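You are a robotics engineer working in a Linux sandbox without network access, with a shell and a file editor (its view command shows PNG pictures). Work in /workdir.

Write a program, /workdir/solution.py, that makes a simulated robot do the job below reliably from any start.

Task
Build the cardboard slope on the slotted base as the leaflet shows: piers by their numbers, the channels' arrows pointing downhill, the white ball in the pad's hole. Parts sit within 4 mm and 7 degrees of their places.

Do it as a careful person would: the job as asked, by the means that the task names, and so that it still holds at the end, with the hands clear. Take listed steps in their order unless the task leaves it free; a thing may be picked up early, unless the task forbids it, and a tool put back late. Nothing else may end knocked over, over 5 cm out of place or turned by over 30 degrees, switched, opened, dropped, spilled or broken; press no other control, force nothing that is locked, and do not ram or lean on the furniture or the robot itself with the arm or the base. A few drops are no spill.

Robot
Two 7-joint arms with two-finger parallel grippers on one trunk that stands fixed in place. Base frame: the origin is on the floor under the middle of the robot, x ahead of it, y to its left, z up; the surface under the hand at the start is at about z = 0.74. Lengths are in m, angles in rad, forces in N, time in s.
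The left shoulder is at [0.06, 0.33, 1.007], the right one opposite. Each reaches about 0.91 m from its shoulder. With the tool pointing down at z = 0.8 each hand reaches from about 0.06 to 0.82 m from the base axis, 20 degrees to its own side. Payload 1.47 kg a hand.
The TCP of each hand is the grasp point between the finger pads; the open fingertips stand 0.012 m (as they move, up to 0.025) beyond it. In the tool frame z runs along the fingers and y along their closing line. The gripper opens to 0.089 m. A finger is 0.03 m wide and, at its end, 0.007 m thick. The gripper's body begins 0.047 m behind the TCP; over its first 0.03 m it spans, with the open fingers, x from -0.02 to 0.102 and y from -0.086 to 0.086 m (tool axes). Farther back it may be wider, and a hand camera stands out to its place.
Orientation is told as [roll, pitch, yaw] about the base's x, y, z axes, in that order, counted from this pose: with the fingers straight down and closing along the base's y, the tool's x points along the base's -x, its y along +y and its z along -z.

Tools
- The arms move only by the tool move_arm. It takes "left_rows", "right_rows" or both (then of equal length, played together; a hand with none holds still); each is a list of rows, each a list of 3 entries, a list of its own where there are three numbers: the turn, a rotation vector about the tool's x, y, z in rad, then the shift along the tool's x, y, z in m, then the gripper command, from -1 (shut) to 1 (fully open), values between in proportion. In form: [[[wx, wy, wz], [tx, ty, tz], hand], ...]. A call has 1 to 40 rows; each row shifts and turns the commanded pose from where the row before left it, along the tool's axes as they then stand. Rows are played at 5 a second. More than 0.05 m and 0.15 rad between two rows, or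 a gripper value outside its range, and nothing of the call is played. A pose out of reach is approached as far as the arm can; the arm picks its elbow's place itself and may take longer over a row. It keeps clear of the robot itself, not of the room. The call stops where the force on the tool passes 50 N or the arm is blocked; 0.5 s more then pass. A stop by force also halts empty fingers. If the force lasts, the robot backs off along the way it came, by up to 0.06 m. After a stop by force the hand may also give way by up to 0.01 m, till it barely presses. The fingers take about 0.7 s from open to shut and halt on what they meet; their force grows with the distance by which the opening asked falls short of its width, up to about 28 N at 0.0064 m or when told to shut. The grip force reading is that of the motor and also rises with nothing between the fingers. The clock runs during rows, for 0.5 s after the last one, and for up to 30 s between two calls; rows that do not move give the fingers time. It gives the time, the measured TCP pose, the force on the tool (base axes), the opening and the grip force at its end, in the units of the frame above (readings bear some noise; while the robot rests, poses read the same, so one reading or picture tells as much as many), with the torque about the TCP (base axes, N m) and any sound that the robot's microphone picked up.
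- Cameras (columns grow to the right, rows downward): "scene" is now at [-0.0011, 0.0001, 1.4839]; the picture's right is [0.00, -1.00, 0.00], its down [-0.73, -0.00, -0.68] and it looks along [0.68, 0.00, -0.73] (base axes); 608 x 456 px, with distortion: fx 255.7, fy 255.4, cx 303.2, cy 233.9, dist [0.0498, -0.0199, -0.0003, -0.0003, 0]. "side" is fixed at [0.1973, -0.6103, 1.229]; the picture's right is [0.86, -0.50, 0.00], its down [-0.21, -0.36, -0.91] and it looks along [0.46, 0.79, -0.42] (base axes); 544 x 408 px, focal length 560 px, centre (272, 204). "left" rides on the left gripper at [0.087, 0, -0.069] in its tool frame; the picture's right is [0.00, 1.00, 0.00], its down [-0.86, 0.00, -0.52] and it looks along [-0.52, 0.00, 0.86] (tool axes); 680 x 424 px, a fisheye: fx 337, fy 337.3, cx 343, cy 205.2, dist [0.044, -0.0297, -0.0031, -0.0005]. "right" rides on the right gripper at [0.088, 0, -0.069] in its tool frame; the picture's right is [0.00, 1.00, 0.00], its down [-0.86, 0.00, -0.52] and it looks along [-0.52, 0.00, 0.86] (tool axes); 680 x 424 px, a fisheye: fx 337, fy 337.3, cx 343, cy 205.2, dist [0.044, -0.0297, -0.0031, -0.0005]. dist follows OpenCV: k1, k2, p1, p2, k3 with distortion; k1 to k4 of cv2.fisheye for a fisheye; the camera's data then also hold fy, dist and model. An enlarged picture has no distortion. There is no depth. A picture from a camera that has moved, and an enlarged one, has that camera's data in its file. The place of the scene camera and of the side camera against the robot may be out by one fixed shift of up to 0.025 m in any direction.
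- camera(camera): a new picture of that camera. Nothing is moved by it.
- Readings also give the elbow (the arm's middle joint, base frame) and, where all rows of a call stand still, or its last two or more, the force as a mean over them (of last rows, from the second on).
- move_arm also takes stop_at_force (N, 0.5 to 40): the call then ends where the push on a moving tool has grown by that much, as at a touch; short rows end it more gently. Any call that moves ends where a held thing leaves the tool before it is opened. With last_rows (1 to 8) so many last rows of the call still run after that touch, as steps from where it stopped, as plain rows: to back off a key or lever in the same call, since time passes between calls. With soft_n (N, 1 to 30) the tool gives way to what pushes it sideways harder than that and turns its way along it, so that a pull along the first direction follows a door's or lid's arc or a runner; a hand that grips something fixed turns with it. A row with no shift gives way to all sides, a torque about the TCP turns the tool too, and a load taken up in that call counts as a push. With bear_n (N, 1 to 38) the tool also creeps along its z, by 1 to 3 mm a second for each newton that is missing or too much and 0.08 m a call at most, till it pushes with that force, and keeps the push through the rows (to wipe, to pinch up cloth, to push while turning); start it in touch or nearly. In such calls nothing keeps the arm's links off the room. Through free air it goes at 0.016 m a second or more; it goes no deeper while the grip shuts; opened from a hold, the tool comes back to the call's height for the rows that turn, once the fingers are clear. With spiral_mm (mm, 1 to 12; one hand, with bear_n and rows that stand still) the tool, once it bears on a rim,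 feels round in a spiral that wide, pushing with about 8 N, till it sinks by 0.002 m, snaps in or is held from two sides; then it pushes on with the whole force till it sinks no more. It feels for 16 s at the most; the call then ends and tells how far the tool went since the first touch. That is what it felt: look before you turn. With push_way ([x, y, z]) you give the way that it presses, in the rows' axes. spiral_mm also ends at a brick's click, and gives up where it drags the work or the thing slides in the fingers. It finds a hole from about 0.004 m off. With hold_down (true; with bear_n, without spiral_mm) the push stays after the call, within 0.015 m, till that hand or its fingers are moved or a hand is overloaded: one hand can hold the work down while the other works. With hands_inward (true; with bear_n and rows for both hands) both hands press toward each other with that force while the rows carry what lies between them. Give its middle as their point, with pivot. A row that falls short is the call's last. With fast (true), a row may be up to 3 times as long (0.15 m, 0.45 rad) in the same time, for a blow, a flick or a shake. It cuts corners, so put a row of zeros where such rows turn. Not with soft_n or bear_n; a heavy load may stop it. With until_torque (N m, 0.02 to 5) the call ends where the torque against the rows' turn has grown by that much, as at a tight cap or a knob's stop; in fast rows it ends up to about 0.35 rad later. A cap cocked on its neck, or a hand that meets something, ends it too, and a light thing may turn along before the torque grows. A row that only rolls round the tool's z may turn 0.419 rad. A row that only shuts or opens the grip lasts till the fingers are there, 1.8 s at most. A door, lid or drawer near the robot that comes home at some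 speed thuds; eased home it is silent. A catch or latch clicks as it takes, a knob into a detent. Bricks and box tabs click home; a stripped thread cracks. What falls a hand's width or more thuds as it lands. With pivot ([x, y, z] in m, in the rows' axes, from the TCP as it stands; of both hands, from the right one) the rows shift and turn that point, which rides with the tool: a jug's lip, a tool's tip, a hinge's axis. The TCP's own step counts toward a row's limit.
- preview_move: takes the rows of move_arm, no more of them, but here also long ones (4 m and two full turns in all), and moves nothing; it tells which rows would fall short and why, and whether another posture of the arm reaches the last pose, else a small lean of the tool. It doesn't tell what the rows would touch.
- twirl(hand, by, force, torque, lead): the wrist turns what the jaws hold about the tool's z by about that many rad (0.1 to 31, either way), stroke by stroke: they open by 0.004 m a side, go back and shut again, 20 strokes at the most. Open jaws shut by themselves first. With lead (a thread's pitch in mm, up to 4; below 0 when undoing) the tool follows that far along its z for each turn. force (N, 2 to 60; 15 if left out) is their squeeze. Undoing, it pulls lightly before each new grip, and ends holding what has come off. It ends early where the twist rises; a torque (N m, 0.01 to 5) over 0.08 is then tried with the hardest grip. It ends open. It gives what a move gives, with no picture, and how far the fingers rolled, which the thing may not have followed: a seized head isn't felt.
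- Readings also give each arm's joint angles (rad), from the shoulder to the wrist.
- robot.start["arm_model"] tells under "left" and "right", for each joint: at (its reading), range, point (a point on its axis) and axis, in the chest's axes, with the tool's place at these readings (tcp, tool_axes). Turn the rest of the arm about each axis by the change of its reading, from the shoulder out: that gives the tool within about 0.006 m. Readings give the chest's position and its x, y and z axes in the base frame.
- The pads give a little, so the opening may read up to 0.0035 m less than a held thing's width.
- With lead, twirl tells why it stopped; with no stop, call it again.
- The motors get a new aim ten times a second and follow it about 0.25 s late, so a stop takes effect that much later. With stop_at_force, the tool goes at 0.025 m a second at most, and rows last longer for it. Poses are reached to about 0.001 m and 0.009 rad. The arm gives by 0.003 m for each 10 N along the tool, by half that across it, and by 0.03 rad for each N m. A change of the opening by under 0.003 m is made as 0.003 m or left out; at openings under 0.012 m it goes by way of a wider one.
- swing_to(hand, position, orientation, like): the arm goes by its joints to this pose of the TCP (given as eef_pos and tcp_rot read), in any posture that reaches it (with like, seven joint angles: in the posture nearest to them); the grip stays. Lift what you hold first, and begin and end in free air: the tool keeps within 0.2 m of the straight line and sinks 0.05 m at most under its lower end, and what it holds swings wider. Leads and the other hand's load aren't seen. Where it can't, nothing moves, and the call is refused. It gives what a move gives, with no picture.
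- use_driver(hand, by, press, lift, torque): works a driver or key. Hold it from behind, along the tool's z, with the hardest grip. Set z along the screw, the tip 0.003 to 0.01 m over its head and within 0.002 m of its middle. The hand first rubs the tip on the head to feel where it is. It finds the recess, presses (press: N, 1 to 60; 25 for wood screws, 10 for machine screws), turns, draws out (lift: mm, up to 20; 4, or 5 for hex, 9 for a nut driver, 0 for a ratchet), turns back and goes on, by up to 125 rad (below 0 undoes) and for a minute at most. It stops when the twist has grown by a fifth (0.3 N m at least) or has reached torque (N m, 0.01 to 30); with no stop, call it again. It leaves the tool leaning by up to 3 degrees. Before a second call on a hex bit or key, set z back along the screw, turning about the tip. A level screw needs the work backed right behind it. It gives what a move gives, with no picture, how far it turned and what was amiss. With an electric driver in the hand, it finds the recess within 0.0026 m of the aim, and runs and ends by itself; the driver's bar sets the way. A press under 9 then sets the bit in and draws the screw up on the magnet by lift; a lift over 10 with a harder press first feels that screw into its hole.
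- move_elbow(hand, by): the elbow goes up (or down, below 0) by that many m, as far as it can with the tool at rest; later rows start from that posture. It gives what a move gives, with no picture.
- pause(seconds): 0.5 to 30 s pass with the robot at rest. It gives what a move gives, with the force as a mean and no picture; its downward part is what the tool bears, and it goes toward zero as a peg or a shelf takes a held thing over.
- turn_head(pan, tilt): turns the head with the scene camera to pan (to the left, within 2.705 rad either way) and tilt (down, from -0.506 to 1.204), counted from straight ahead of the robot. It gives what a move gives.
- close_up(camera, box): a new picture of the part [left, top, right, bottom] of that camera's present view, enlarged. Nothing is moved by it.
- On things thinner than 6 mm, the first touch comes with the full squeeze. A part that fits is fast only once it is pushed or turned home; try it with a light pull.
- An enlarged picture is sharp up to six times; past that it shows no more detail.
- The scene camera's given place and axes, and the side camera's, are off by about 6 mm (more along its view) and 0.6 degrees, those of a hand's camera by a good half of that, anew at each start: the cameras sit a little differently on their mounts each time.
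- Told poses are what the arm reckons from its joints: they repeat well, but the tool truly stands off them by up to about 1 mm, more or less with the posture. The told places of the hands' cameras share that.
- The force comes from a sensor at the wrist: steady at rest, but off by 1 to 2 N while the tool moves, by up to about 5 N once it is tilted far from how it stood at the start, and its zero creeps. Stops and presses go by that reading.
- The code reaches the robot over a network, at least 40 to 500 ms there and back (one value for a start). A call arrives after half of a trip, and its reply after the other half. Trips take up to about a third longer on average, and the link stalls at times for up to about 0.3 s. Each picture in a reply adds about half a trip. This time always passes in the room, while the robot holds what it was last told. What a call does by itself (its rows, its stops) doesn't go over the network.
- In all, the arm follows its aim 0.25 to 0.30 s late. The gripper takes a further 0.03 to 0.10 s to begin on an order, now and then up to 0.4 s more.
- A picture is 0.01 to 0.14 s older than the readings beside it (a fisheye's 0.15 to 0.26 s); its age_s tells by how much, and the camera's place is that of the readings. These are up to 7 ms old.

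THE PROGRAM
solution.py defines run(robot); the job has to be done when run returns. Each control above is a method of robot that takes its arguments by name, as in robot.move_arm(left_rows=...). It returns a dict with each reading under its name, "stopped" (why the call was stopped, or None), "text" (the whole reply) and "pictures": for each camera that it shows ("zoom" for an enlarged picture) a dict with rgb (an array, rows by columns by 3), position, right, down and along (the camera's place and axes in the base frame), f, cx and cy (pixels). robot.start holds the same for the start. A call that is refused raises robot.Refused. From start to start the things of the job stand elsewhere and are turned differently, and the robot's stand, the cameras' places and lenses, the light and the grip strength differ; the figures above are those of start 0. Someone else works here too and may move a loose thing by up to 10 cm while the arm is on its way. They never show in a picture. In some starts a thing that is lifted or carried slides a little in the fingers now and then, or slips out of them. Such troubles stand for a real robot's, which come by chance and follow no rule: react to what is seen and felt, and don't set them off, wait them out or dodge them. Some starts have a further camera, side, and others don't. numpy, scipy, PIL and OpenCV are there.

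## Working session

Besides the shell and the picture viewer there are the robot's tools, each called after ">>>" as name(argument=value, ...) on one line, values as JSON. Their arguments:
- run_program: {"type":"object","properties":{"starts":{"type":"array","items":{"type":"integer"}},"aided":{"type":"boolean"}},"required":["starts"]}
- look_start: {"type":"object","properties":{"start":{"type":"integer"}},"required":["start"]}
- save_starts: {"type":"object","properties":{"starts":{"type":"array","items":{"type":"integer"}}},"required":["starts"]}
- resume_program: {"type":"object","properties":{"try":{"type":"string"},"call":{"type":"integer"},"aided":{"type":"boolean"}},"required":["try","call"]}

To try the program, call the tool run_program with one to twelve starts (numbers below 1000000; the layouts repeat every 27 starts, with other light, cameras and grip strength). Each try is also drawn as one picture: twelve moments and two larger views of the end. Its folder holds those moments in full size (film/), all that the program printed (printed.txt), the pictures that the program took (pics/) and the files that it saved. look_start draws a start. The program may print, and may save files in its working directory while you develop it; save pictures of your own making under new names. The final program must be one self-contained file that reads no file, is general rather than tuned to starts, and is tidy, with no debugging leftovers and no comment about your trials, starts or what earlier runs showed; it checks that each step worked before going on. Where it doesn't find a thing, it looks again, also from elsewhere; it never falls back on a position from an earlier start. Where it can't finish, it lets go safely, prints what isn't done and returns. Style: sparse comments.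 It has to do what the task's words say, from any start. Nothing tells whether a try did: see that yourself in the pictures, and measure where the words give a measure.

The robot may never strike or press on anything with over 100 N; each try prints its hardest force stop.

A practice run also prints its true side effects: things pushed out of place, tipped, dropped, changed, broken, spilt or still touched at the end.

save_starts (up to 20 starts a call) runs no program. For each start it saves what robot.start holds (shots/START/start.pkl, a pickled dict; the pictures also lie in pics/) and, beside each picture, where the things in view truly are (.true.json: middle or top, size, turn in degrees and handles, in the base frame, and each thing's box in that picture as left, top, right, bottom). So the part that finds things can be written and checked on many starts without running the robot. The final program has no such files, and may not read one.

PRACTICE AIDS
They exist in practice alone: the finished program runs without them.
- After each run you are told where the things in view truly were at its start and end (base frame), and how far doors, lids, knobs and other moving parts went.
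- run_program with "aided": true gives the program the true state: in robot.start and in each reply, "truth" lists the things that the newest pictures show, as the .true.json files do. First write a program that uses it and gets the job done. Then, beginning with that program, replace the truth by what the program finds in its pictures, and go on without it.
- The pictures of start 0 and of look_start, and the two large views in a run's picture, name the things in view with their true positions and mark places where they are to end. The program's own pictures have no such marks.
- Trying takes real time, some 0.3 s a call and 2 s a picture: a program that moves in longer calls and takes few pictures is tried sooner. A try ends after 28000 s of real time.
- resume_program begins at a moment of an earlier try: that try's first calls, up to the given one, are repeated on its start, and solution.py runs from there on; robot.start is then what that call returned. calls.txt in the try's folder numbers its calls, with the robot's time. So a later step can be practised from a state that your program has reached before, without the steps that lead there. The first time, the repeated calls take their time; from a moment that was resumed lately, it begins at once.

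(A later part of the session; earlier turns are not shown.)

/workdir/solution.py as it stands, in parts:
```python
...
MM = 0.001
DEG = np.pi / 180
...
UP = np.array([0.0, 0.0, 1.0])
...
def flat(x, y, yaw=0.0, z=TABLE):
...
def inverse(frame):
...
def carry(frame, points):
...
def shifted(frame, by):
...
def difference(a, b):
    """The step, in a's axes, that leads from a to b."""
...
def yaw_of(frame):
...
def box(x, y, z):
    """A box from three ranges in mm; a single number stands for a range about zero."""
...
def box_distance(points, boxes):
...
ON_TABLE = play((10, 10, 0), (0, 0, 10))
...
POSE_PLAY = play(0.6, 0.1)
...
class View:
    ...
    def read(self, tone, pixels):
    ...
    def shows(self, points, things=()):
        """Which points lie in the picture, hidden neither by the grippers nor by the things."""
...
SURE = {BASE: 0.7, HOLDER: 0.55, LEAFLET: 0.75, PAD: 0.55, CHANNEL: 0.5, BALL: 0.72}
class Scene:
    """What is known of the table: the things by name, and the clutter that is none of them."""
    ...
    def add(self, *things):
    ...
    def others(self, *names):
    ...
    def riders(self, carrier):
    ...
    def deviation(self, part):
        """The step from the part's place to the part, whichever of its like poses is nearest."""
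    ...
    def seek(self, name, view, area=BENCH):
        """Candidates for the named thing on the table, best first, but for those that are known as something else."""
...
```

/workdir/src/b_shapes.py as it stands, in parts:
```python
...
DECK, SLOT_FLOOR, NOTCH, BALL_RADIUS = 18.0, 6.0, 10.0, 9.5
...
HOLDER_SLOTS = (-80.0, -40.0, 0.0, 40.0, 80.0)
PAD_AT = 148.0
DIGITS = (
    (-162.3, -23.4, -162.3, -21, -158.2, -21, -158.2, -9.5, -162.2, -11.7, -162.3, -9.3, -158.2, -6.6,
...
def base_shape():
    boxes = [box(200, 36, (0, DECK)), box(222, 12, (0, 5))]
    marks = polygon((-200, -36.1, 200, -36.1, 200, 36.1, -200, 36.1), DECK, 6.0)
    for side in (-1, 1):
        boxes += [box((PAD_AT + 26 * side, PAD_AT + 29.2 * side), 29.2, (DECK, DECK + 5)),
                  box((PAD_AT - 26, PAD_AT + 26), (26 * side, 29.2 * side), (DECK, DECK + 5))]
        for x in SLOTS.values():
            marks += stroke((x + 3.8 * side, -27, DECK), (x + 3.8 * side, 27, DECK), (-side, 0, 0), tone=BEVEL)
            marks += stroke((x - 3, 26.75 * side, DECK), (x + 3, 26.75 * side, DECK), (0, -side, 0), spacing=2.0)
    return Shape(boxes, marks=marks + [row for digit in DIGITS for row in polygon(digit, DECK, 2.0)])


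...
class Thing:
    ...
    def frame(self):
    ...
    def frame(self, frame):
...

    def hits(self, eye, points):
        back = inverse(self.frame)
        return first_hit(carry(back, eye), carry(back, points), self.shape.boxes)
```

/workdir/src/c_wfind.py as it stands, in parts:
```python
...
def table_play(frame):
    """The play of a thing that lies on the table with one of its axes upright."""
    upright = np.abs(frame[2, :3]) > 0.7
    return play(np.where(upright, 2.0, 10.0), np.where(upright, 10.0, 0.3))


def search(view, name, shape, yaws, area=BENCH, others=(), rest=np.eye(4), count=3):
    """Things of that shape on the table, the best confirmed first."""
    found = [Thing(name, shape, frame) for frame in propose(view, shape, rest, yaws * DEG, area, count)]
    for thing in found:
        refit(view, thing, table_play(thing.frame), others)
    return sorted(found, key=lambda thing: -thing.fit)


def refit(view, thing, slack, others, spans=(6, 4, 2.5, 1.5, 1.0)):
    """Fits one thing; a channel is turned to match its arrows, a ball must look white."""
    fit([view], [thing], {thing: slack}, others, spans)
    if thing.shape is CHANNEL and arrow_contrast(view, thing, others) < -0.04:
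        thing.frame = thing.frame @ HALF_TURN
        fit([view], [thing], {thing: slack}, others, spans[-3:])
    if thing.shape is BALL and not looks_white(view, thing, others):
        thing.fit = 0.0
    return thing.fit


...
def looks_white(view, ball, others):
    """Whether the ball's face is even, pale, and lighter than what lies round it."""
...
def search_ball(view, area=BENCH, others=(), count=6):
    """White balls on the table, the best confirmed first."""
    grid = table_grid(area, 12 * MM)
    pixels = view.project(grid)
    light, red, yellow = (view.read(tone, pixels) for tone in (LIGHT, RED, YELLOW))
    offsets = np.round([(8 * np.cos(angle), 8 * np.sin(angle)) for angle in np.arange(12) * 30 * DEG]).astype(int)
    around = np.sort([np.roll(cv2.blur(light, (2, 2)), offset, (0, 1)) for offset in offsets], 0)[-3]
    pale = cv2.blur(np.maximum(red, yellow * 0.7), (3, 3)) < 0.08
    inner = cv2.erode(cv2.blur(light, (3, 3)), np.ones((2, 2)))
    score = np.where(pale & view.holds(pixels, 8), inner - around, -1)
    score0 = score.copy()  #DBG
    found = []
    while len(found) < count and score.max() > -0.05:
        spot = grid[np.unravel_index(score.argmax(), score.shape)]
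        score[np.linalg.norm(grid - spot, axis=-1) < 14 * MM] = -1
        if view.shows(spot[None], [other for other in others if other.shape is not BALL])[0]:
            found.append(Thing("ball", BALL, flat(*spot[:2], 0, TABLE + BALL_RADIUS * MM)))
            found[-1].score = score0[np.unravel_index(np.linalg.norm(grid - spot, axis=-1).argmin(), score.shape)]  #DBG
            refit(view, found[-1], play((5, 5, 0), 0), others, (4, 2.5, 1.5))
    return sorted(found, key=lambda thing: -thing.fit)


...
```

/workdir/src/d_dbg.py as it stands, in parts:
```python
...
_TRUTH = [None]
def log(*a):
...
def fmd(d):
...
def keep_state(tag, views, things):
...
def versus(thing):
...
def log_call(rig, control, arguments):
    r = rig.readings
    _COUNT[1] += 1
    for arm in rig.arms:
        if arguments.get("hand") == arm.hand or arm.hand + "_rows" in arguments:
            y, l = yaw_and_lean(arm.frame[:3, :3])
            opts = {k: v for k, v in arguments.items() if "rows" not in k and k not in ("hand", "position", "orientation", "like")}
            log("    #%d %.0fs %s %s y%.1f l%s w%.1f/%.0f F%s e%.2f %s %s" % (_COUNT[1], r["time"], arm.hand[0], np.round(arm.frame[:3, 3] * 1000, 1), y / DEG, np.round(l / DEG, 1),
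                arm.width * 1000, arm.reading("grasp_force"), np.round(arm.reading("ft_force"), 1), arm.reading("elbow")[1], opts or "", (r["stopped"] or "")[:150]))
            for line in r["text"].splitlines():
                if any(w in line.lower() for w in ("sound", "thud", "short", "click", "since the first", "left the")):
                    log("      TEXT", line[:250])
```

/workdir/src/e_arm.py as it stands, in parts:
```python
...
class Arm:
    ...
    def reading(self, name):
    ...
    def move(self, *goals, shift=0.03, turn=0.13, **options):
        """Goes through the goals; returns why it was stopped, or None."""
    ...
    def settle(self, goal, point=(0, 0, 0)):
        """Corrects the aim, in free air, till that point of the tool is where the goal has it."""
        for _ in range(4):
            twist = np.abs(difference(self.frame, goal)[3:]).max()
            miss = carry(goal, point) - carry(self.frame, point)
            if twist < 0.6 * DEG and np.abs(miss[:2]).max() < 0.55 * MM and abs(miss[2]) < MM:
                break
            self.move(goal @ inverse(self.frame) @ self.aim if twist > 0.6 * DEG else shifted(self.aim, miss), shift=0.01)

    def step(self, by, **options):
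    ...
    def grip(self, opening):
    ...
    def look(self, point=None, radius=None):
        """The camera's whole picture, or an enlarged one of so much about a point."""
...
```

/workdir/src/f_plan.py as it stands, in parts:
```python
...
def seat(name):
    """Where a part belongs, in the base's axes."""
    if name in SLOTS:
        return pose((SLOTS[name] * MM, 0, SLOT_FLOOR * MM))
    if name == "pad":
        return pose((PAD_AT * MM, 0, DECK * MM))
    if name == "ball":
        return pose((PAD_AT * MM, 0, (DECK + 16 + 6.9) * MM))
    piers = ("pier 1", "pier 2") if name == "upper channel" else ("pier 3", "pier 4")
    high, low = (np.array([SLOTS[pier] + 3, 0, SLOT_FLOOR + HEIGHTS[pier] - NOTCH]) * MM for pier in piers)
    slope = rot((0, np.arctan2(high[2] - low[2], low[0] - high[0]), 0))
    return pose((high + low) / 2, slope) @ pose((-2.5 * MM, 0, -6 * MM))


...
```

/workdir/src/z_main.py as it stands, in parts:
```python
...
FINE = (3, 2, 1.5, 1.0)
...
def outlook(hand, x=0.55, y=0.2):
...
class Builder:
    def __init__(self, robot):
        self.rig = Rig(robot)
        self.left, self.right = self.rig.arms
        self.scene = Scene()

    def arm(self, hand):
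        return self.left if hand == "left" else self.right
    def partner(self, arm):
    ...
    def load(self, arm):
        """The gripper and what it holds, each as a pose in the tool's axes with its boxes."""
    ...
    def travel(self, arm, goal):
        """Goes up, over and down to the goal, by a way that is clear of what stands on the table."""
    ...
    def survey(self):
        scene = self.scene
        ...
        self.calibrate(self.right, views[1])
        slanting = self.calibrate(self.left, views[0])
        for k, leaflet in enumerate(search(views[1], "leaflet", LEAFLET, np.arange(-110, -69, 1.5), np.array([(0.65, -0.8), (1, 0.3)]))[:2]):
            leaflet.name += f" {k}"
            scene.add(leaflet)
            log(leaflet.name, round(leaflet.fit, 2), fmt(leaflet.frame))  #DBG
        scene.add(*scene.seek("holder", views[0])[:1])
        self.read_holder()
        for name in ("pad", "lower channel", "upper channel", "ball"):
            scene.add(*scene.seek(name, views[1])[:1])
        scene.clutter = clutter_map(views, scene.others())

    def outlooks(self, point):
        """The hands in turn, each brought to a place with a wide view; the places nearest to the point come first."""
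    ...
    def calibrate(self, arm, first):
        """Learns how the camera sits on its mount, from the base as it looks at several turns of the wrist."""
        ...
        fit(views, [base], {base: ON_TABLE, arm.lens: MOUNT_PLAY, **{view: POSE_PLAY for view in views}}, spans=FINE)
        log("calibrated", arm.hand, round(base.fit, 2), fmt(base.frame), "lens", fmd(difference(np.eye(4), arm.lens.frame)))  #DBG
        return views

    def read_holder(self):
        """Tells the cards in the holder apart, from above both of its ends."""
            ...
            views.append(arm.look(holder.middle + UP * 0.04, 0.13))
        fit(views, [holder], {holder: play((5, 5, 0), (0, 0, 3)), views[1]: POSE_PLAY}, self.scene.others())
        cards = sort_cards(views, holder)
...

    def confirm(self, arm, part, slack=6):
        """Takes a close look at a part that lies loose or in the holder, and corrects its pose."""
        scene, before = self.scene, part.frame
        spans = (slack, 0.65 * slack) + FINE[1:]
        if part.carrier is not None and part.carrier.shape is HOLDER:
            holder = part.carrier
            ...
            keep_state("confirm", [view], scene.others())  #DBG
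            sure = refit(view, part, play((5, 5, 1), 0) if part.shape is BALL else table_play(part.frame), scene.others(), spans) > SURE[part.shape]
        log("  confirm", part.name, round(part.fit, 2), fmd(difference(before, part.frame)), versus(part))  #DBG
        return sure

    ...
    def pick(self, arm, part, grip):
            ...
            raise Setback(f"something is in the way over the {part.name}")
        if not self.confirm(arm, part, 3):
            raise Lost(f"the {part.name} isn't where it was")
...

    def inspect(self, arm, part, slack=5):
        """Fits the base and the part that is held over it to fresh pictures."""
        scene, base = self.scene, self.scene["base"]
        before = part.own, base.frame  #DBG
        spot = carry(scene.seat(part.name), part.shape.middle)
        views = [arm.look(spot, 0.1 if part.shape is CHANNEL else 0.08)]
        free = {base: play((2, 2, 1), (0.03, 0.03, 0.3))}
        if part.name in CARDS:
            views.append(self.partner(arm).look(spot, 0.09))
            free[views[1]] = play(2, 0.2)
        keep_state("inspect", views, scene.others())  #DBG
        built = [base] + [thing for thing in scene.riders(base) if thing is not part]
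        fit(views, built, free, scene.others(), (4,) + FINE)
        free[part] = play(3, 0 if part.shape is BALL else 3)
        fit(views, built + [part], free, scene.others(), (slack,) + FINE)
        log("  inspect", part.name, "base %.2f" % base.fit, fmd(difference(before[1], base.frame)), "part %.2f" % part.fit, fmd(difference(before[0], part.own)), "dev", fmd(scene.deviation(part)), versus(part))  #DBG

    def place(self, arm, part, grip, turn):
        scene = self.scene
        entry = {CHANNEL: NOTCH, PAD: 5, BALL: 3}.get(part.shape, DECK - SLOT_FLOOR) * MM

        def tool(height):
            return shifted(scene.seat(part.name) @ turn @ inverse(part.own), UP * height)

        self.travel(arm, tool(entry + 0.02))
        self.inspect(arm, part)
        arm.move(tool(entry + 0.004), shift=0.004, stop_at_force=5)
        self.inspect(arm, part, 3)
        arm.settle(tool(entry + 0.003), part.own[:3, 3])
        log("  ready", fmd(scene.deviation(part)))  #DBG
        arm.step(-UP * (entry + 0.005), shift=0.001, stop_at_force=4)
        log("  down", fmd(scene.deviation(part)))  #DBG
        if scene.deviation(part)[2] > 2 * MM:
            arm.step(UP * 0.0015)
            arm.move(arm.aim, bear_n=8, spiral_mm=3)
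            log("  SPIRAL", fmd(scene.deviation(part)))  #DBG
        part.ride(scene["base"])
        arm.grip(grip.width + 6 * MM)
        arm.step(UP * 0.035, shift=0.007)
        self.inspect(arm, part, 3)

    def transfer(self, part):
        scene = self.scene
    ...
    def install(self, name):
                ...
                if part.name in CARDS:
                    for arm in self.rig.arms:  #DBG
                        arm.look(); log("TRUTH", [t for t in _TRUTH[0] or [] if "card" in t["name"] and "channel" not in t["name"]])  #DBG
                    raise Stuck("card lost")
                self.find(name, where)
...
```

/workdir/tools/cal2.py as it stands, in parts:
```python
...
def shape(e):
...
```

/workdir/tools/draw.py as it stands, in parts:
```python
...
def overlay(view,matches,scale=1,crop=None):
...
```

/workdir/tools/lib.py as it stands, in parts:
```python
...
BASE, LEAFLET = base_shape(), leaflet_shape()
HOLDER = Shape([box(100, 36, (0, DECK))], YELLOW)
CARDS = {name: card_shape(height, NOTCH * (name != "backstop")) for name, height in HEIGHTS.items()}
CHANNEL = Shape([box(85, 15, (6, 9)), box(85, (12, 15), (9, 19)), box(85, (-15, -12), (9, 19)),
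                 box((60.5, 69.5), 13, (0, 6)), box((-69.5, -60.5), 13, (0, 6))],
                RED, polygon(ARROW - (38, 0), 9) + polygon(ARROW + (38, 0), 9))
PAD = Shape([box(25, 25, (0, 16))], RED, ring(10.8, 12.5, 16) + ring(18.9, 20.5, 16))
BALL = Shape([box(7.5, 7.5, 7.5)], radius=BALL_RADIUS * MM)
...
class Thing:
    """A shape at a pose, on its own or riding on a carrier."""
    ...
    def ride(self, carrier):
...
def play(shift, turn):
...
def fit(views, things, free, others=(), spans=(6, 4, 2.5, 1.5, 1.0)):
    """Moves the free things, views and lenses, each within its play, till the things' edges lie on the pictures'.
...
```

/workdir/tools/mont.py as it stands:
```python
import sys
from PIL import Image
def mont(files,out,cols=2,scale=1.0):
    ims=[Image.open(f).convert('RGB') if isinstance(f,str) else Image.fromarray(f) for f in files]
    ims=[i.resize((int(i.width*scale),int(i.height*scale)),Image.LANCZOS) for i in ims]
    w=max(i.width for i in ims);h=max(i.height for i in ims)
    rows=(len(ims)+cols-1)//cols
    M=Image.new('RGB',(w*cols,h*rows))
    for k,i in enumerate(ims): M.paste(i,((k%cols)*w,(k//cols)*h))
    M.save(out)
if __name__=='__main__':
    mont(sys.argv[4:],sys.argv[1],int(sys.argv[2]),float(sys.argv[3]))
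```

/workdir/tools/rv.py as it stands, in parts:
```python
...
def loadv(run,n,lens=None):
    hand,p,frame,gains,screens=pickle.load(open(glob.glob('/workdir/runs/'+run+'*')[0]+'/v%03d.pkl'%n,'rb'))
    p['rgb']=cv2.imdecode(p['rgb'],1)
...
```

```bash
cd /workdir; awk '/== pad/,/== backstop/' runs/015_start3/log.txt | tail -18 | cut -c1-200; echo; awk '/== backstop/,/SETBACK/' runs/015_start3/log.txt | tail -6 | cut -c1-200;  awk '/== lower/,0' runs/015_start3/log.txt | grep -v view | cut -c1-200
```

```text
    #124 204s r [ 556.9 -118.3  811.8] y90.0 l[ 0.6 -0.1] w49.2/13 F[ 0.  -0.2 -0.1] e-0.15  
    #125 view 45 right
  inspect pad base 0.90 [0.3 1.1 1.6] [ 0.   0.  -0.4] part 0.94 [ 0.7  0.6 -0.5] [-0.2 -0.5 -0.1] dev [-1.3 -2.  22.2] [0.3 0.6 0.3] vs truth [-0.7  1.9  0.8]
    #126 206s r [ 557.7 -118.7  798.4] y90.0 l[ 0.1 -0.1] w49.2/13 F[ 0.1  0.1 -0.2] e-0.15 {'stop_at_force': 5} 
    #127 view 46 right
  inspect pad base 0.41 [ 0.3 -0.5  0.7] [0. 0. 0.] part 0.89 [ 0.3  0.1 -0.3] [ 0.  -0.1  0. ] dev [-1.3 -0.8  7.8] [0.3 0.2 0.3] vs truth [-1.   1.6  0. ]
    #128 208s r [ 557.4 -119.8  797.8] y89.9 l[ 0.1 -0.1] w49.2/13 F[ 0.   0.2 -0.5] e-0.15  
    #129 209s r [ 558.8 -120.6  799. ] y89.9 l[ 0.1 -0.1] w49.2/13 F[ 0.3 -0.1 -0.1] e-0.15  
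    #130 210s r [ 558.4 -119.4  799.2] y90.0 l[ 0.1 -0.1] w49.2/13 F[ 0.  -0.1 -0.1] e-0.15  
    #131 210s r [ 558.6 -120.5  797.7] y90.0 l[ 0.1 -0.1] w49.2/13 F[ 0.   0.  -0.2] e-0.15  
  ready [0.5 0.1 7.1] [0.3 0.2 0.3]
    #132 213s r [ 559.1 -120.8  792.2] y90.0 l[0.1 0. ] w49.2/13 F[0.3 0.1 0.4] e-0.15 {'stop_at_force': 4} stopped in row 10 (right hand): the force on the tool changed by as much as was asked; the c
  down [0.8 0.5 1.6] [0.2 0.2 0.3]
    #133 214s r [ 559.1 -120.8  792.2] y90.0 l[0.1 0. ] w56.0/0 F[ 0.2 -0.1 -0.2] e-0.15  
    #134 216s r [ 559.3 -120.2  827.2] y90.0 l[ 0.1 -0.1] w56.0/0 F[ 0.   0.  -0.3] e-0.16  
    #135 view 47 right
  inspect pad base 0.92 [-0.8  0.1 -2.3] [0.  0.  0.2] part 1.00 [-1.9  0.3  0.9] [ 0.   5.6 -0.5] dev [1.9 0.2 2.5] [ 0.1 -5.5 -0.2] vs truth [-0.4  1.2  0.4]
== backstop left cost 3.5 grip [ 0.  -2.7 66.6] [-180.  -10.   90.] open 20

  at grip [0.2 0.  0.2] [ 0.4 -0.2  0. ]
    #143 234s l [679.9 196.  811.6] y173.0 l[ -0.4 -10. ] w6.1/27 F[-0.1  0.3  0.5] e0.27  
    #144 235s l [680.3 196.3 829.9] y173.0 l[ -0.4 -10. ] w6.1/27 F[-0.1 -0.2  0.4] e0.28  
    #145 237s l [661.9 148.2 940.1] y173.7 l[ -0.2 -10.2] w1.5/0 F[ 0.1 -0.2  0.5] e0.27  stopped in row 6 (left hand): the held thing left the tool; the commanded pose is now the measured one
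      TEXT stopped in row 6 (left hand): the held thing left the tool; the commanded pose is now the measured one
SETBACK backstop the left arm was stopped: stopped in row 6 (left hand): the held thing left the tool; the commanded pose is now the measured one
== lower channel right cost 7.2 grip [21.8  0.  33.2] [180. -16. 180.] open 36
    #148 242s l [ 469.5  342.6 1065.2] y-90.7 l[-14.9  -0.3] w88.7/0 F[-1.  -0.3  0.2] e0.35  
    #149 248s r [715.4 -74.  884.8] y-89.3 l[16.1  0.3] w36.5/0 F[ 0.1  0.2 -0.3] e-0.35  
  confirm lower channel 0.99 [ 0.3 -3.   5.9] [-0.   0.3 -0.2] vs truth [-0.1  0.3  1.8]
    #151 254s r [711.2 -73.7 796. ] y-89.3 l[16.6  0.4] w36.5/0 F[0.3 0.1 0. ] e-0.37 {'stop_at_force': 6} 
  confirm lower channel 0.98 [0.4 0.6 0. ] [0.2 0.1 0. ] vs truth [ 0.5 -0.1  1.8]
    #153 255s r [714.9 -76.4 795.3] y-89.3 l[16.6  0.4] w36.5/0 F[0.2 0.3 0. ] e-0.36  
    #154 257s r [715.  -76.1 773.8] y-89.3 l[16.6  0.4] w36.5/0 F[ 0.1  0.3 -0.2] e-0.36 {'stop_at_force': 5} 
  at grip [-0.2  0.4  0.6] [ 0.4  0.1 -0.4]
    #155 259s r [714.7 -75.8 774.4] y-89.3 l[16.6  0.4] w30.0/17 F[ 0.2  0.2 -0.2] e-0.36  
    #156 261s r [714.4 -75.9 792.3] y-89.3 l[16.6  0.4] w30.0/17 F[ 0.   0.2 -0.2] e-0.36  
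    #157 264s r [554.9 -40.1 843. ] y-89.8 l[24.7  0.1] w30.0/17 F[0.3 0.3 0. ] e-0.47  
  inspect lower channel base 0.34 [ 0.1  0.6 -0.3] [-0.   0.   0.1] part 0.97 [-0.2  1.1 -0.5] [ 1.   0.1 -0.2] dev [-5.3 -3.8 29.2] [0.9 0.3 0.2] vs truth [ 0.7 -0.   0.2]
    #159 266s r [555.4 -40.1 827.7] y-89.4 l[24.6  1.2] w30.0/17 F[ 0.   0.2 -0.2] e-0.47 {'stop_at_force': 5} 
  inspect lower channel base 0.35 [-0.3 -0.6 -0.1] [-0.  0.  0.] part 0.99 [ 0.2 -0.1 -0. ] [ 0.2 -0.1 -0.1] dev [-2.7 -3.5 14.1] [0.1 0.1 0.5] vs truth [ 0.5 -0.2  0.8]
    #161 268s r [558.9 -40.8 826.5] y-89.5 l[24.5  1.1] w30.0/16 F[0.  0.4 0. ] e-0.47  
  ready [-1.8  0.  13. ] [0.2 0.1 0.5]
    #162 272s r [559.1 -40.5 814.2] y-89.5 l[24.6  1.1] w30.0/17 F[0.2 0.1 0.6] e-0.47 {'stop_at_force': 4} stopped in row 16 (right hand): the force on the tool changed by as much as was asked; the c
  down [-0.3  0.2  0.8] [0.2 0.1 0.5]
    #163 273s r [559.1 -40.7 814.2] y-89.5 l[24.6  1.1] w35.5/0 F[0.1 0.1 0. ] e-0.47  
    #164 275s r [558.8 -40.9 849. ] y-89.5 l[24.5  1.1] w35.5/0 F[ 0.3  0.2 -0.3] e-0.47  
  inspect lower channel base 0.48 [0.3 0.2 1.5] [-0. -0.  0.] part 0.89 [-0.3 -0.  -1.4] [0.4 0.3 0.1] dev [-0.5  0.1 -0.6] [0.6 0.4 0.6] vs truth [ 0.4 -0.5  0.4]
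== upper channel right cost 2.2 grip [-15.    0.   29.7] [180.   0. 180.] open 42
    #166 282s r [631.5 -46.3 891.8] y90.2 l[ 0.4 -0.1] w41.6/0 F[0.1 0.  0. ] e-0.32  
  confirm upper channel 1.0 [-1.3  1.6  3.4] [0.2 0.4 0.1] vs truth [-0.4 -0.4  2.2]
    #168 288s r [629.7 -46.4 793.2] y90.3 l[-0.2 -0.1] w41.6/0 F[ 0.   0.  -0.1] e-0.32 {'stop_at_force': 6} 
  confirm upper channel 1.0 [ 0.4  0.5 -0.3] [ 0.1 -0.  -0.1] vs truth [-0.8  0.   1.9]
    #170 289s r [632.5 -48.3 792.6] y89.6 l[-0.3  0.6] w41.6/0 F[0.  0.1 0. ] e-0.32  
    #171 290s r [633.7 -48.  792.8] y89.6 l[-0.3  0.5] w41.6/0 F[ 0.   0.  -0.2] e-0.32  
    #172 292s r [633.7 -48.1 771.1] y89.6 l[-0.3  0.5] w41.6/0 F[-0.1  0.4 -0.1] e-0.32 {'stop_at_force': 5} 
  at grip [ 0.3 -0.6  0.1] [-0.3 -0.1  0. ]
    #173 294s r [633.6 -48.2 771. ] y89.6 l[-0.3  0.5] w30.0/17 F[0.  0.1 0. ] e-0.32  
    #174 295s r [633.6 -48.1 789.6] y89.6 l[-0.3  0.5] w30.0/17 F[-0.1  0.1 -0.3] e-0.32  
    #175 300s r [594.1  55.8 904.7] y-177.9 l[4.1 0.1] w30.0/17 F[-0.2  0.1 -0.5] e-0.30  
      TEXT right hand out of reach, approached as far as the arm can: row 18 (row 18: joint 1 at its end (1 is at the shoulder); short by 0.007 m and 0.087 rad)
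  inspect upper channel base 0.63 [-0.4 -0.7 -0.2] [ 0.   0.  -0.1] part 0.82 [-0.4 -0.4  0.5] [-1.   0.3 -0.2] dev [79.4 20.2 60.6] [  2.6  -2.5 -87.8] vs truth [ 0.  -0.2  2.3]
    #177 302s r [593.7  58.1 904.8] y-175.2 l[4.6 0.2] w30.0/17 F[ 0.2  0.3 -0.3] e-0.30 {'stop_at_force': 5} 
      TEXT right hand out of reach, approached as far as the arm can: row 2 (row 2: joint 1 at its end (1 is at the shoulder); short by 0.006 m and 0.07 rad)
  inspect upper channel base 0.62 [ 0.6 -0.  -0.2] [ 0.  0. -0.] part 0.98 [-0.3  0.6 -0.3] [-0.1 -0.2  0.1] dev [77.5 20.2 60.2] [  1.8  -2.2 -85.1] vs truth [1. 0. 2.]
    #179 303s r [593.5  60.3 903.8] y-172.5 l[ 4.6 -0.2] w30.0/17 F[ 0.   0.2 -0.2] e-0.30  
      TEXT right hand out of reach, approached as far as the arm can: row 1 (row 1: joint 1 at its end (1 is at the shoulder); short by 0.007 m and 0.087 rad)
    #180 304s r [593.3  60.9 902.7] y-170.5 l[ 4.7 -0. ] w30.0/16 F[ 0.  -0.1 -0.3] e-0.30  
      TEXT right hand out of reach, approached as far as the arm can: row 1 (row 1: joint 1 at its end (1 is at the shoulder); short by 0.007 m and 0.087 rad)
    #181 305s r [592.7  62.9 901.6] y-168.6 l[ 5.1 -0.2] w30.0/17 F[ 0.5  0.3 -0.2] e-0.30  
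      TEXT right hand out of reach, approached as far as the arm can: row 1 (row 1: joint 1 at its end (1 is at the shoulder); short by 0.007 m and 0.087 rad)
    #182 306s r [591.7  64.8 900.8] y-166.3 l[ 5.  -0.1] w30.0/17 F[ 0.   0.  -0.3] e-0.30  
      TEXT right hand out of reach, approached as far as the arm can: row 1 (row 1: joint 1 at its end (1 is at the shoulder); short by 0.008 m and 0.087 rad)
  ready [73.6 18.7 55.3] [  1.4  -1.8 -76.2]
    #183 310s r [591.8  64.  887. ] y-166.3 l[ 5.2 -0.1] w30.0/17 F[ 0.1  0.2 -0.2] e-0.30 {'stop_at_force': 4} 
  down [76.3 18.8 41.8] [  1.3  -1.7 -76.2]
    #184 311s r [591.8  63.9 887.9] y-166.3 l[ 5.2 -0.1] w30.0/17 F[ 0.1  0.3 -0.2] e-0.30  
    #185 330s r [594.7  68.2 857.5] y-166.4 l[ 6.  -0.4] w30.0/17 F[-0.1 -0.1  8.4] e-0.30 {'bear_n': 8, 'spiral_mm': 3} 
      TEXT the right tool went since the first touch: [0.0018, 0.0, 0.0]
  SPIRAL [76.1 21.8 11.8] [  1.   -0.8 -76.2]
    #186 331s r [594.3  68.2 857.4] y-166.4 l[ 5.9 -0.3] w35.5/0 F[0.1 0.3 0. ] e-0.31  
    #187 333s r [594.9  66.8 876.3] y-166.4 l[ 5.5 -0.4] w35.5/0 F[-0.2  0.2 -0.1] e-0.30  
      TEXT right hand out of reach, approached as far as the arm can: row 5 (row 5: joint 1 at its end (1 is at the shoulder); short by 0.005 m and 0.0 rad)
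  inspect upper channel base 0.75 [ 0.5 -0.5  0.2] [ 0.  -0.  -0.2] part 0.22 [-1.9  0.3  0.8] [-0.8 -0.2  0.4] dev [76.1 23.7 12.7] [  0.1  -0.5 -75.8] vs truth [-10.8   6.8  38.4]
STUCK the ball is out of reach
    #189 344s r [ 468.  -378.9 1060.9] y89.8 l[14.8  0.1] w88.7/0 F[ 0.2  0.3 -0.1] e-0.59  
```

```bash
cd /workdir; head -c 600 runs/015_start3/calls.txt; echo; python - <<'E'
import pickle,numpy as np
np.set_printoptions(precision=3,suppress=True)
s=pickle.load(open('shots/3/start.pkl','rb'))
for h in ('left','right'):
    m=s['arm_model'][h]
    print(h,{k:v for k,v in m.items() if k!='joints'})
    for j in m['joints']: print('  ',j)
E
grep -o "^    #[0-9]* [0-9]*s r .* e-\?[0-9.]*" runs/015_start3/log.txt | awk '{print $1,$(NF)}' | tr '\n' ' '
```

```text
1 1.6 s move_arm
2 2.5 s move_arm
3 4.3 s swing_to
4 6.7 s swing_to
5 6.8 s camera
6 7.1 s camera
7 15.9 s move_arm
8 19.2 s move_arm
9 19.4 s camera
10 22.8 s move_arm
11 22.9 s camera
12 26.4 s move_arm
13 26.5 s camera
14 29.3 s move_arm
15 35.5 s move_arm
16 35.6 s camera
17 39.0 s move_arm
18 39.2 s camera
19 42.6 s move_arm
20 42.8 s camera
21 48.5 s move_arm
22 48.6 s close_up
23 50.3 s move_arm
24 50.4 s close_up
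25 56.9 s move_arm
26 58.7 s move_arm
27 58.8 s close_up
28 60.0 s move_arm
29 60.2 s close_up
30 61.4 s move_arm
31 65.5 s move_arm
32 66.6 s move_arm
33 68.3 s move_arm
34 7
left {'at': [1.50535, -0.79988, -0.79971, 2.07607, -0.54315, 1.67307, -2.3185], 'range': [[-3.05433, 3.05433], [-2.02458, 2.05949], [-3.05433, 3.05433], [-0.05236, 3.15905], [-3.05433, 3.05433], [-1.65806, 3.10669], [-3.05433, 3.05433]], 'point': [[0.06, 0.33, 0.0], [0.06, 0.33, 0.0], [0.0462, 0.5397, 0.2042], [0.0855, 0.5167, 0.2304], [0.3421, 0.299, 0.3307], [0.3421, 0.299, 0.3307], [0.3937, 0.2435, 0.2336]], 'axis': [[0.0, 0.0, -1.0], [0.9979, 0.0655, 0.0], [0.047, -0.7157, -0.6968], [0.6627, 0.5442, -0.5144], [-0.6767, 0.7294, -0.1002], [0.7331, 0.6801, -0.0002], [0.0015, -0.0013, 1.0]], 'slides': [False, False, False, False, False, False, False], 'tcp': [0.3934, 0.2437, 0.0838], 'tool_axes': [[-1.0, -0.0003, 0.0015], [-0.0003, 1.0, 0.0013], [-0.0015, 0.0013, -1.0]]}
#1 e-0.35 #3 e-0.31 #8 e-0.24 #10 e-0.22 #12 e-0.20 #14 e-0.41 #25 e-0.40 #46 e-0.42 #70 e-0.43 #93 e-0.43 #115 e-0.19 #117 e-0.17 #119 e-0.17 #120 e-0.17 #121 e-0.17 #122 e-0.17 #123 e-0.18 #124 e-0.15 #126 e-0.15 #128 e-0.15 #129 e-0.15 #130 e-0.15 #131 e-0.15 #132 e-0.15 #133 e-0.15 #134 e-0.16 #136 e-0.46 #149 e-0.35 #151 e-0.37 #153 e-0.36 #154 e-0.36 #155 e-0.36 #156 e-0.36 #157 e-0.47 #159 e-0.47 #161 e-0.47 #162 e-0.47 #163 e-0.47 #164 e-0.47 #166 e-0.32 #168 e-0.32 #170 e-0.32 #171 e-0.32 #172 e-0.32 #173 e-0.32 #174 e-0.32 #175 e-0.30 #177 e-0.30 #179 e-0.30 #180 e-0.30 #181 e-0.30 #182 e-0.30 #183 e-0.30 #184 e-0.30 #185 e-0.30 #186 e-0.31 #187 e-0.30 #189 e-0.59 Traceback (most recent call last):
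  File "<stdin>", line 7, in <module>
KeyError: 'joints'
```

View /workdir/runs/015_start3/film.png

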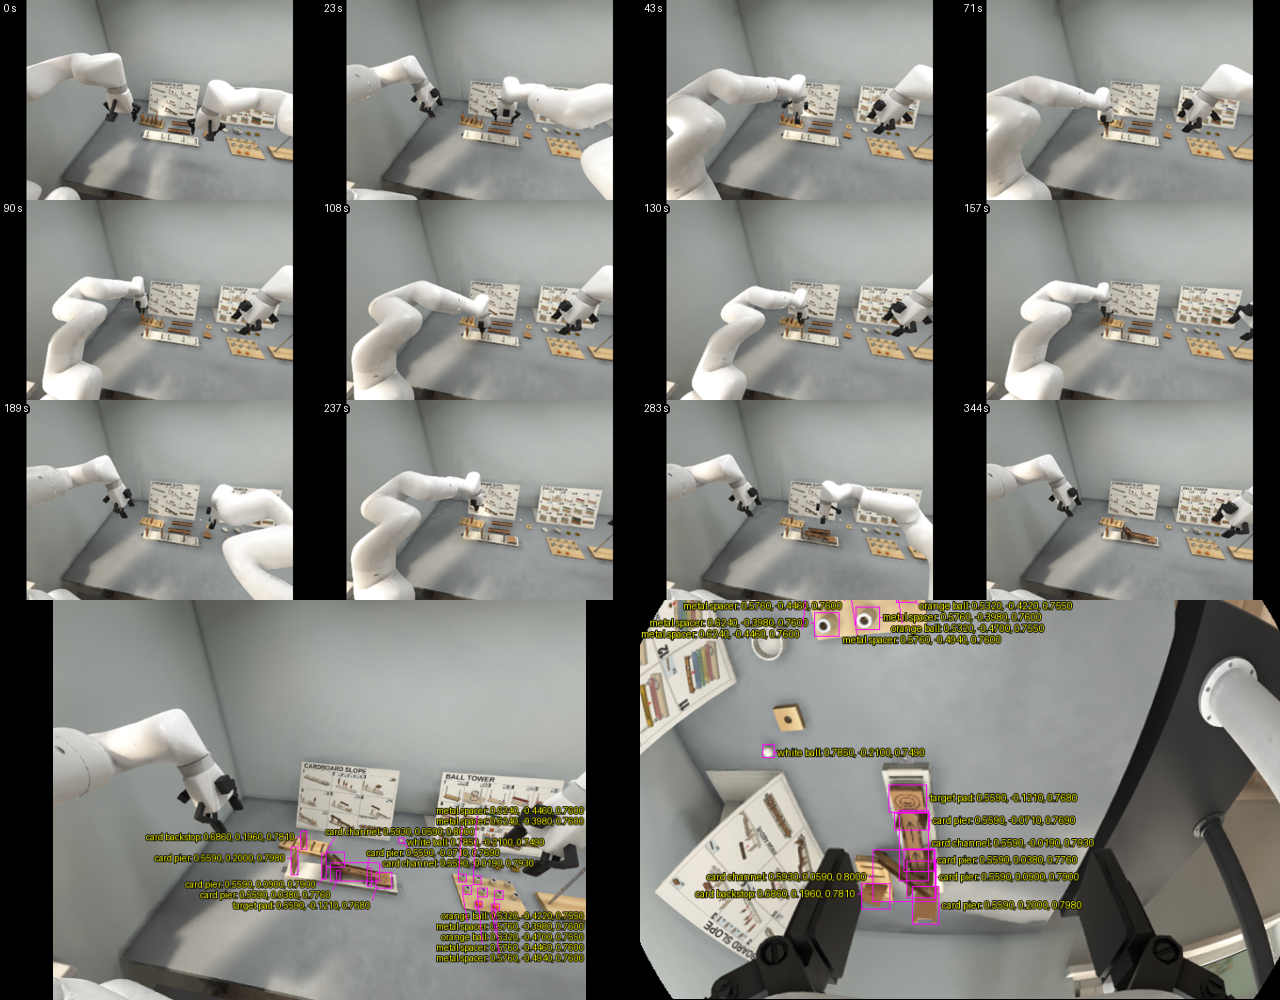

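```bash
cd /workdir/tools; cat > st.py <<'E'
from rv import *
import lib; lib.log=lambda *a:None
def shape_of(n):
    return {'base':BASE,'holder':HOLDER,'pad':PAD,'ball':BALL}.get(n) or CARDS.get(n) or (LEAFLET if n.startswith('leaf') else CHANNEL)
def state(run,n):
    d=glob.glob('/workdir/runs/'+run+'*')[0]
    tag,nums,th=pickle.load(open(d+'/s%03d.pkl'%n,'rb'))
    W={a:Thing(a,shape_of(a),f) for a,f,c in th}
    for a,f,c in th:
        if c in W: W[a].ride(W[c])
    return [loadv(run+'/',k) if False else loadv(run,k) for k in nums],W
def show(run,n,names=None,size=450):
    vs,W=state(run,n); T=[t for t in W.values() if names is None or t.name in names]
    m=fit(vs,T,{T[0]:play(0,0)},list(W.values()),(1.5,))
    return [overlay(v,m,size/v.size[0]) for v in vs]
if __name__=='__main__':
    ims=[]
    for a in sys.argv[2:]:
        r,n=a.split(':'); ims+=show(r,int(n))
    mont(ims,'/workdir/view/a.png',int(sys.argv[1]),1.0)
E
sed -i "s#glob.glob('/workdir/runs/'+run+'\*')\[0\]#(glob.glob('/workdir/runs/'+run) or glob.glob('/workdir/runs/'+run+'*'))[0]#" rv.py st.py
python st.py 3 015_start2:67 015_start1:57 015_start1:72 015_start1:73 015_start3:46 015_start3:52; grep -n "view" ../runs/015_start3/log.txt | sed -n '50,54p'
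```

```text
214:    #146 view 50 left
216:    #147 view 51 right
222:    #150 view 52 right
225:    #152 view 53 right
233:    #158 view 54 right
```

View /workdir/view/a.png

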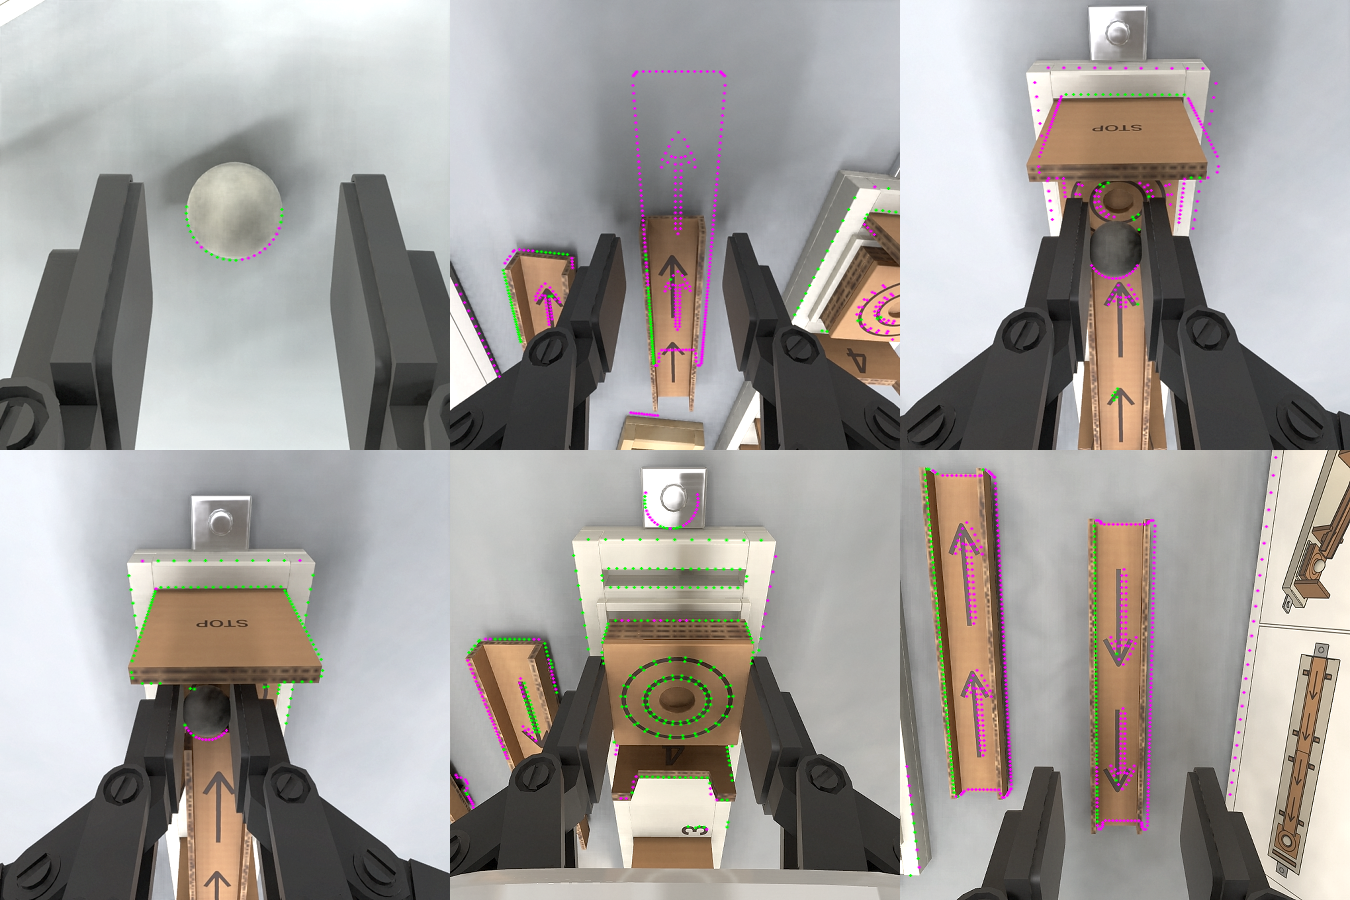

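```bash
cd /workdir; ls -l --time-style=full-iso runs/015_start*/log.txt runs/015_start*/solution.py | awk '{print $7,$9}'
python - <<'E'
def sub(f,a,b):
    s=open(f).read(); assert s.count(a)==1,(f,a,s.count(a)); open(f,'w').write(s.replace(a,b))
sub('src/d_dbg.py','''F%s e%.2f %s %s"''','''F%s e%.2f J%s %s %s"''')
sub('src/d_dbg.py','''arm.reading("elbow")[1], opts or "", (r["stopped"] or "")[:150]))''','''arm.reading("elbow")[1], np.round(arm.reading("joint angles"), 1), opts or "", (r["stopped"] or "")[:60]))''')
sub('src/e_arm.py','''        for _ in range(4):
            twist = np.abs(difference(self.frame, goal)[3:]).max()
            miss = carry(goal, point) - carry(self.frame, point)
            if twist < 0.6 * DEG and np.abs(miss[:2]).max() < 0.55 * MM and abs(miss[2]) < MM:
                break
            self.move(goal @ inverse(self.frame) @ self.aim if twist > 0.6 * DEG else shifted(self.aim, miss), shift=0.01)
''','''        if np.abs(difference(self.frame, goal)[3:]).max() > 0.6 * DEG:
            self.move(goal @ inverse(self.frame) @ self.aim, shift=0.01)
        for _ in range(3):
            miss = (carry(goal, point) - carry(self.frame, point)) / MM
            if np.all(np.abs(miss) < (0.65, 0.65, 1.5)):
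                break
            self.step(np.round(miss - 0.1 * np.sign(miss)) * MM, shift=0.01)
''')
sub('src/c_wfind.py','''def refit(view, thing, slack, others, spans=(6, 4, 2.5, 1.5, 1.0)):
    """Fits one thing; a channel is turned to match its arrows, a ball must look white."""''','''def refit(view, thing, slack, others, spans=(6, 4, 2.5, 1.5, 1.0)):
    """Fits one thing; a channel is turned to match its arrows."""''')
sub('src/c_wfind.py','''    if thing.shape is BALL and not looks_white(view, thing, others):
        thing.fit = 0.0
''','')
sub('src/c_wfind.py','''    score0 = score.copy()  #DBG
    found = []
''','''    found, solid = [], [other for other in others if other.shape is not BALL]
''')
sub('src/c_wfind.py','''        if view.shows(spot[None], [other for other in others if other.shape is not BALL])[0]:
''','''        if view.shows(spot[None], solid)[0] and all(other.distance(spot) > 8 * MM for other in solid):
''')
sub('src/c_wfind.py','''            found[-1].score = score0[np.unravel_index(np.linalg.norm(grid - spot, axis=-1).argmin(), score.shape)]  #DBG
''','')
sub('src/c_wfind.py','''    return sorted(found, key=lambda thing: -thing.fit)


def clutter''','''    return sorted((ball for ball in found if looks_white(view, ball, others)), key=lambda ball: -ball.fit)


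def clutter''')
sub('src/c_wfind.py','''np.where(upright, 2.0, 10.0)''','''np.where(upright, 0.6, 10.0)''')
sub('src/b_shapes.py','''    def hits(self''','''    def distance(self, points):
        return box_distance(carry(inverse(self.frame), points), self.shape.boxes)

    def hits(self''')
sub('src/b_shapes.py','box(222, 12, (0, 5))','box(226, 13, (0, 8))')
f='src/z_main.py'
sub(f,'''        log("calibrated"''','''        self.bases[arm] = base.frame
        log("calibrated"''')
sub(f,'''        self.scene = Scene()
''','''        self.scene = Scene()
        self.bases = {}
''')
sub(f,'''            scene.add(*scene.seek(name, views[1])[:1])
        scene.clutter''','''            found = (thing for thing in scene.seek(name, views[1]) if self.confirm(self.right, thing))
            scene.add(*itertools.islice(found, 1))
        scene.clutter''')
sub(f,'''    def confirm(self, arm, part, slack=6):''','''    def confirm(self, arm, part, near=False):''')
sub(f,'''        spans = (slack, 0.65 * slack) + FINE[1:]
''','''        spans = FINE if near else (6, 4) + FINE[1:]
''')
sub(f,'''            sure = refit(view, part, play((5, 5, 1), 0) if part.shape is BALL else table_play(part.frame), scene.others(), spans) > SURE[part.shape]
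''','''            refit(view, part, play((5, 5, 0), 0) if part.shape is BALL else table_play(part.frame), scene.others(), spans)
            sure = part.fit > SURE[part.shape]
            if part.shape is BALL:
                sure = part.fit > 0.3 if near else sure and looks_white(view, part, scene.others())
''')
sub(f,'self.confirm(arm, part, 3)','self.confirm(arm, part, near=True)')
s=open(f).read()
a=s.index('    def inspect('); b=s.index('    def transfer(')
s=s[:a]+'''    def inspect(self, arm, part, slack=5):
        """Fits the base, and the part that is at or over its place, to fresh pictures."""
        scene, base = self.scene, self.scene["base"]
        base.frame = self.bases[arm]
        before = part.own, base.frame  #DBG
        spot = carry(scene.seat(part.name), part.shape.middle)
        views = [arm.look(spot, 0.1 if part.shape is CHANNEL else 0.08)]
        free = {base: play((1.2, 1.2, 0.5), (0, 0, 0.1))}
        if part.name in CARDS:
            views.append(self.partner(arm).look(spot, 0.09))
            free[views[1]] = play(2, 0.2)
        keep_state("inspect", views, scene.others())  #DBG
        built = [base] + [thing for thing in scene.riders(base) if thing is not part]
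        fit(views, built, free, scene.others(), (4,) + FINE)
        if part.shape is not BALL or part.carrier is base:
            free[part] = play(3, 0 if part.shape is BALL else 3)
            free.update({scene[name]: play((0.2, 0.3, 0), (0, 0.7, 0)) for name in PIERS_UNDER.get(part.name, ()) if name in scene.things})
            fit(views, built + [part], free, scene.others(), (slack,) + FINE)
        log("  inspect", part.name, "base %.2f" % base.fit, fmd(difference(before[1], base.frame)), "part %.2f" % part.fit, fmd(difference(before[0], part.own)), "dev", fmd(scene.deviation(part)), versus(part))  #DBG

    def place(self, arm, part, grip, turn):
        scene = self.scene
        entry = {CHANNEL: NOTCH, PAD: 5, BALL: 3}.get(part.shape, DECK - SLOT_FLOOR) * MM

        def tool(height):
            return shifted(scene.seat(part.name) @ turn @ inverse(part.own), UP * height)

        scene["base"].frame = self.bases[arm]
        self.travel(arm, tool(entry + 0.016))
        self.inspect(arm, part, 7)
        arm.move(tool(entry + 0.004), shift=0.004, stop_at_force=5)
        self.inspect(arm, part, 3)
        arm.settle(tool(entry + 0.003), part.own[:3, 3])
        log("  ready", fmd(scene.deviation(part)))  #DBG
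        arm.step(-UP * (entry + 0.006), shift=0.001, stop_at_force=4)
        log("  down", fmd(scene.deviation(part)))  #DBG
        if scene.deviation(part)[2] > 1.5 * MM and part.shape is not BALL:
            arm.step(UP * 0.0015)
            arm.move(arm.aim, bear_n=8, spiral_mm=3)
            log("  SPIRAL", fmd(scene.deviation(part)))  #DBG
        part.ride(scene["base"])
        arm.grip(grip.width + 6 * MM)
        arm.step(UP * 0.035, shift=0.007)
        self.inspect(arm, part, 3)
        off = np.abs(scene.deviation(part))
        if part.fit < 0.4 or off[:3].max() > 2.8 * MM or off[3:].max() > 3.5 * DEG:
            log("NOTE badly seated", part.name, part.fit, fmd(off))  #DBG
        else:
            part.own = seat(part.name) @ turn

'''+s[b:]
s=s.replace('''                    for arm in self.rig.arms:  #DBG
                        arm.look(); log("TRUTH", [t for t in _TRUTH[0] or [] if "card" in t["name"] and "channel" not in t["name"]])  #DBG
''','''                    for arm in itertools.islice(self.outlooks(where), 2):  #DBG
                        v = arm.look(where * (1, 1, 0) + UP * 0.76, 0.16); keep_state("lost", [v], scene.others()); log("TRUTH", [t for t in _TRUTH[0] or [] if "card" in t["name"] and "channel" not in t["name"]])  #DBG
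''')
s=s.replace('''        slanting = self.calibrate(self.left, views[0])
''','')
s=s.replace('''        scene.add(*scene.seek("holder", views[0])[:1])
        self.read_holder()
''','''        scene.add(*scene.seek("holder", views[0])[:1])
        self.travel(self.right, outlook("right"))
        views[1] = self.right.look()
''')
s=s.replace('''        scene.clutter = clutter_map''','''        self.calibrate(self.left, views[0])
        self.read_holder()
        scene.clutter = clutter_map''')
s=s.replace('''        fit(views, [holder], {holder: play((5, 5, 0), (0, 0, 3)), views[1]: POSE_PLAY}, self.scene.others())''','''        holder.frame = flat(*holder.frame[:2, 3], yaw_of(holder.frame))
        fit(views, [holder], {holder: ON_TABLE, views[1]: POSE_PLAY}, self.scene.others(), (12, 8, 5) + FINE)''')
open(f,'w').write(s)
sub('src/f_plan.py','''    piers = ("pier 1", "pier 2") if name == "upper channel" else ("pier 3", "pier 4")
''','')
sub('src/f_plan.py','for pier in piers)','for pier in PIERS_UNDER[name])')
sub('src/b_shapes.py','PAD_AT = 148.0\n','PIERS_UNDER = {"upper channel": ("pier 1", "pier 2"), "lower channel": ("pier 3", "pier 4")}\nPAD_AT = 148.0\n')
E
python tools/build.py; python -c "import solution"
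```

```text
08:52:41.556997168 runs/015_start1/log.txt
08:43:45.335991193 runs/015_start1/solution.py
08:54:27.228337223 runs/015_start2/log.txt
08:43:47.232770240 runs/015_start2/solution.py
08:51:41.436613247 runs/015_start3/log.txt
08:43:45.215583787 runs/015_start3/solution.py
08:54:41.311362483 runs/015_start6/log.txt
08:43:50.003204832 runs/015_start6/solution.py
```

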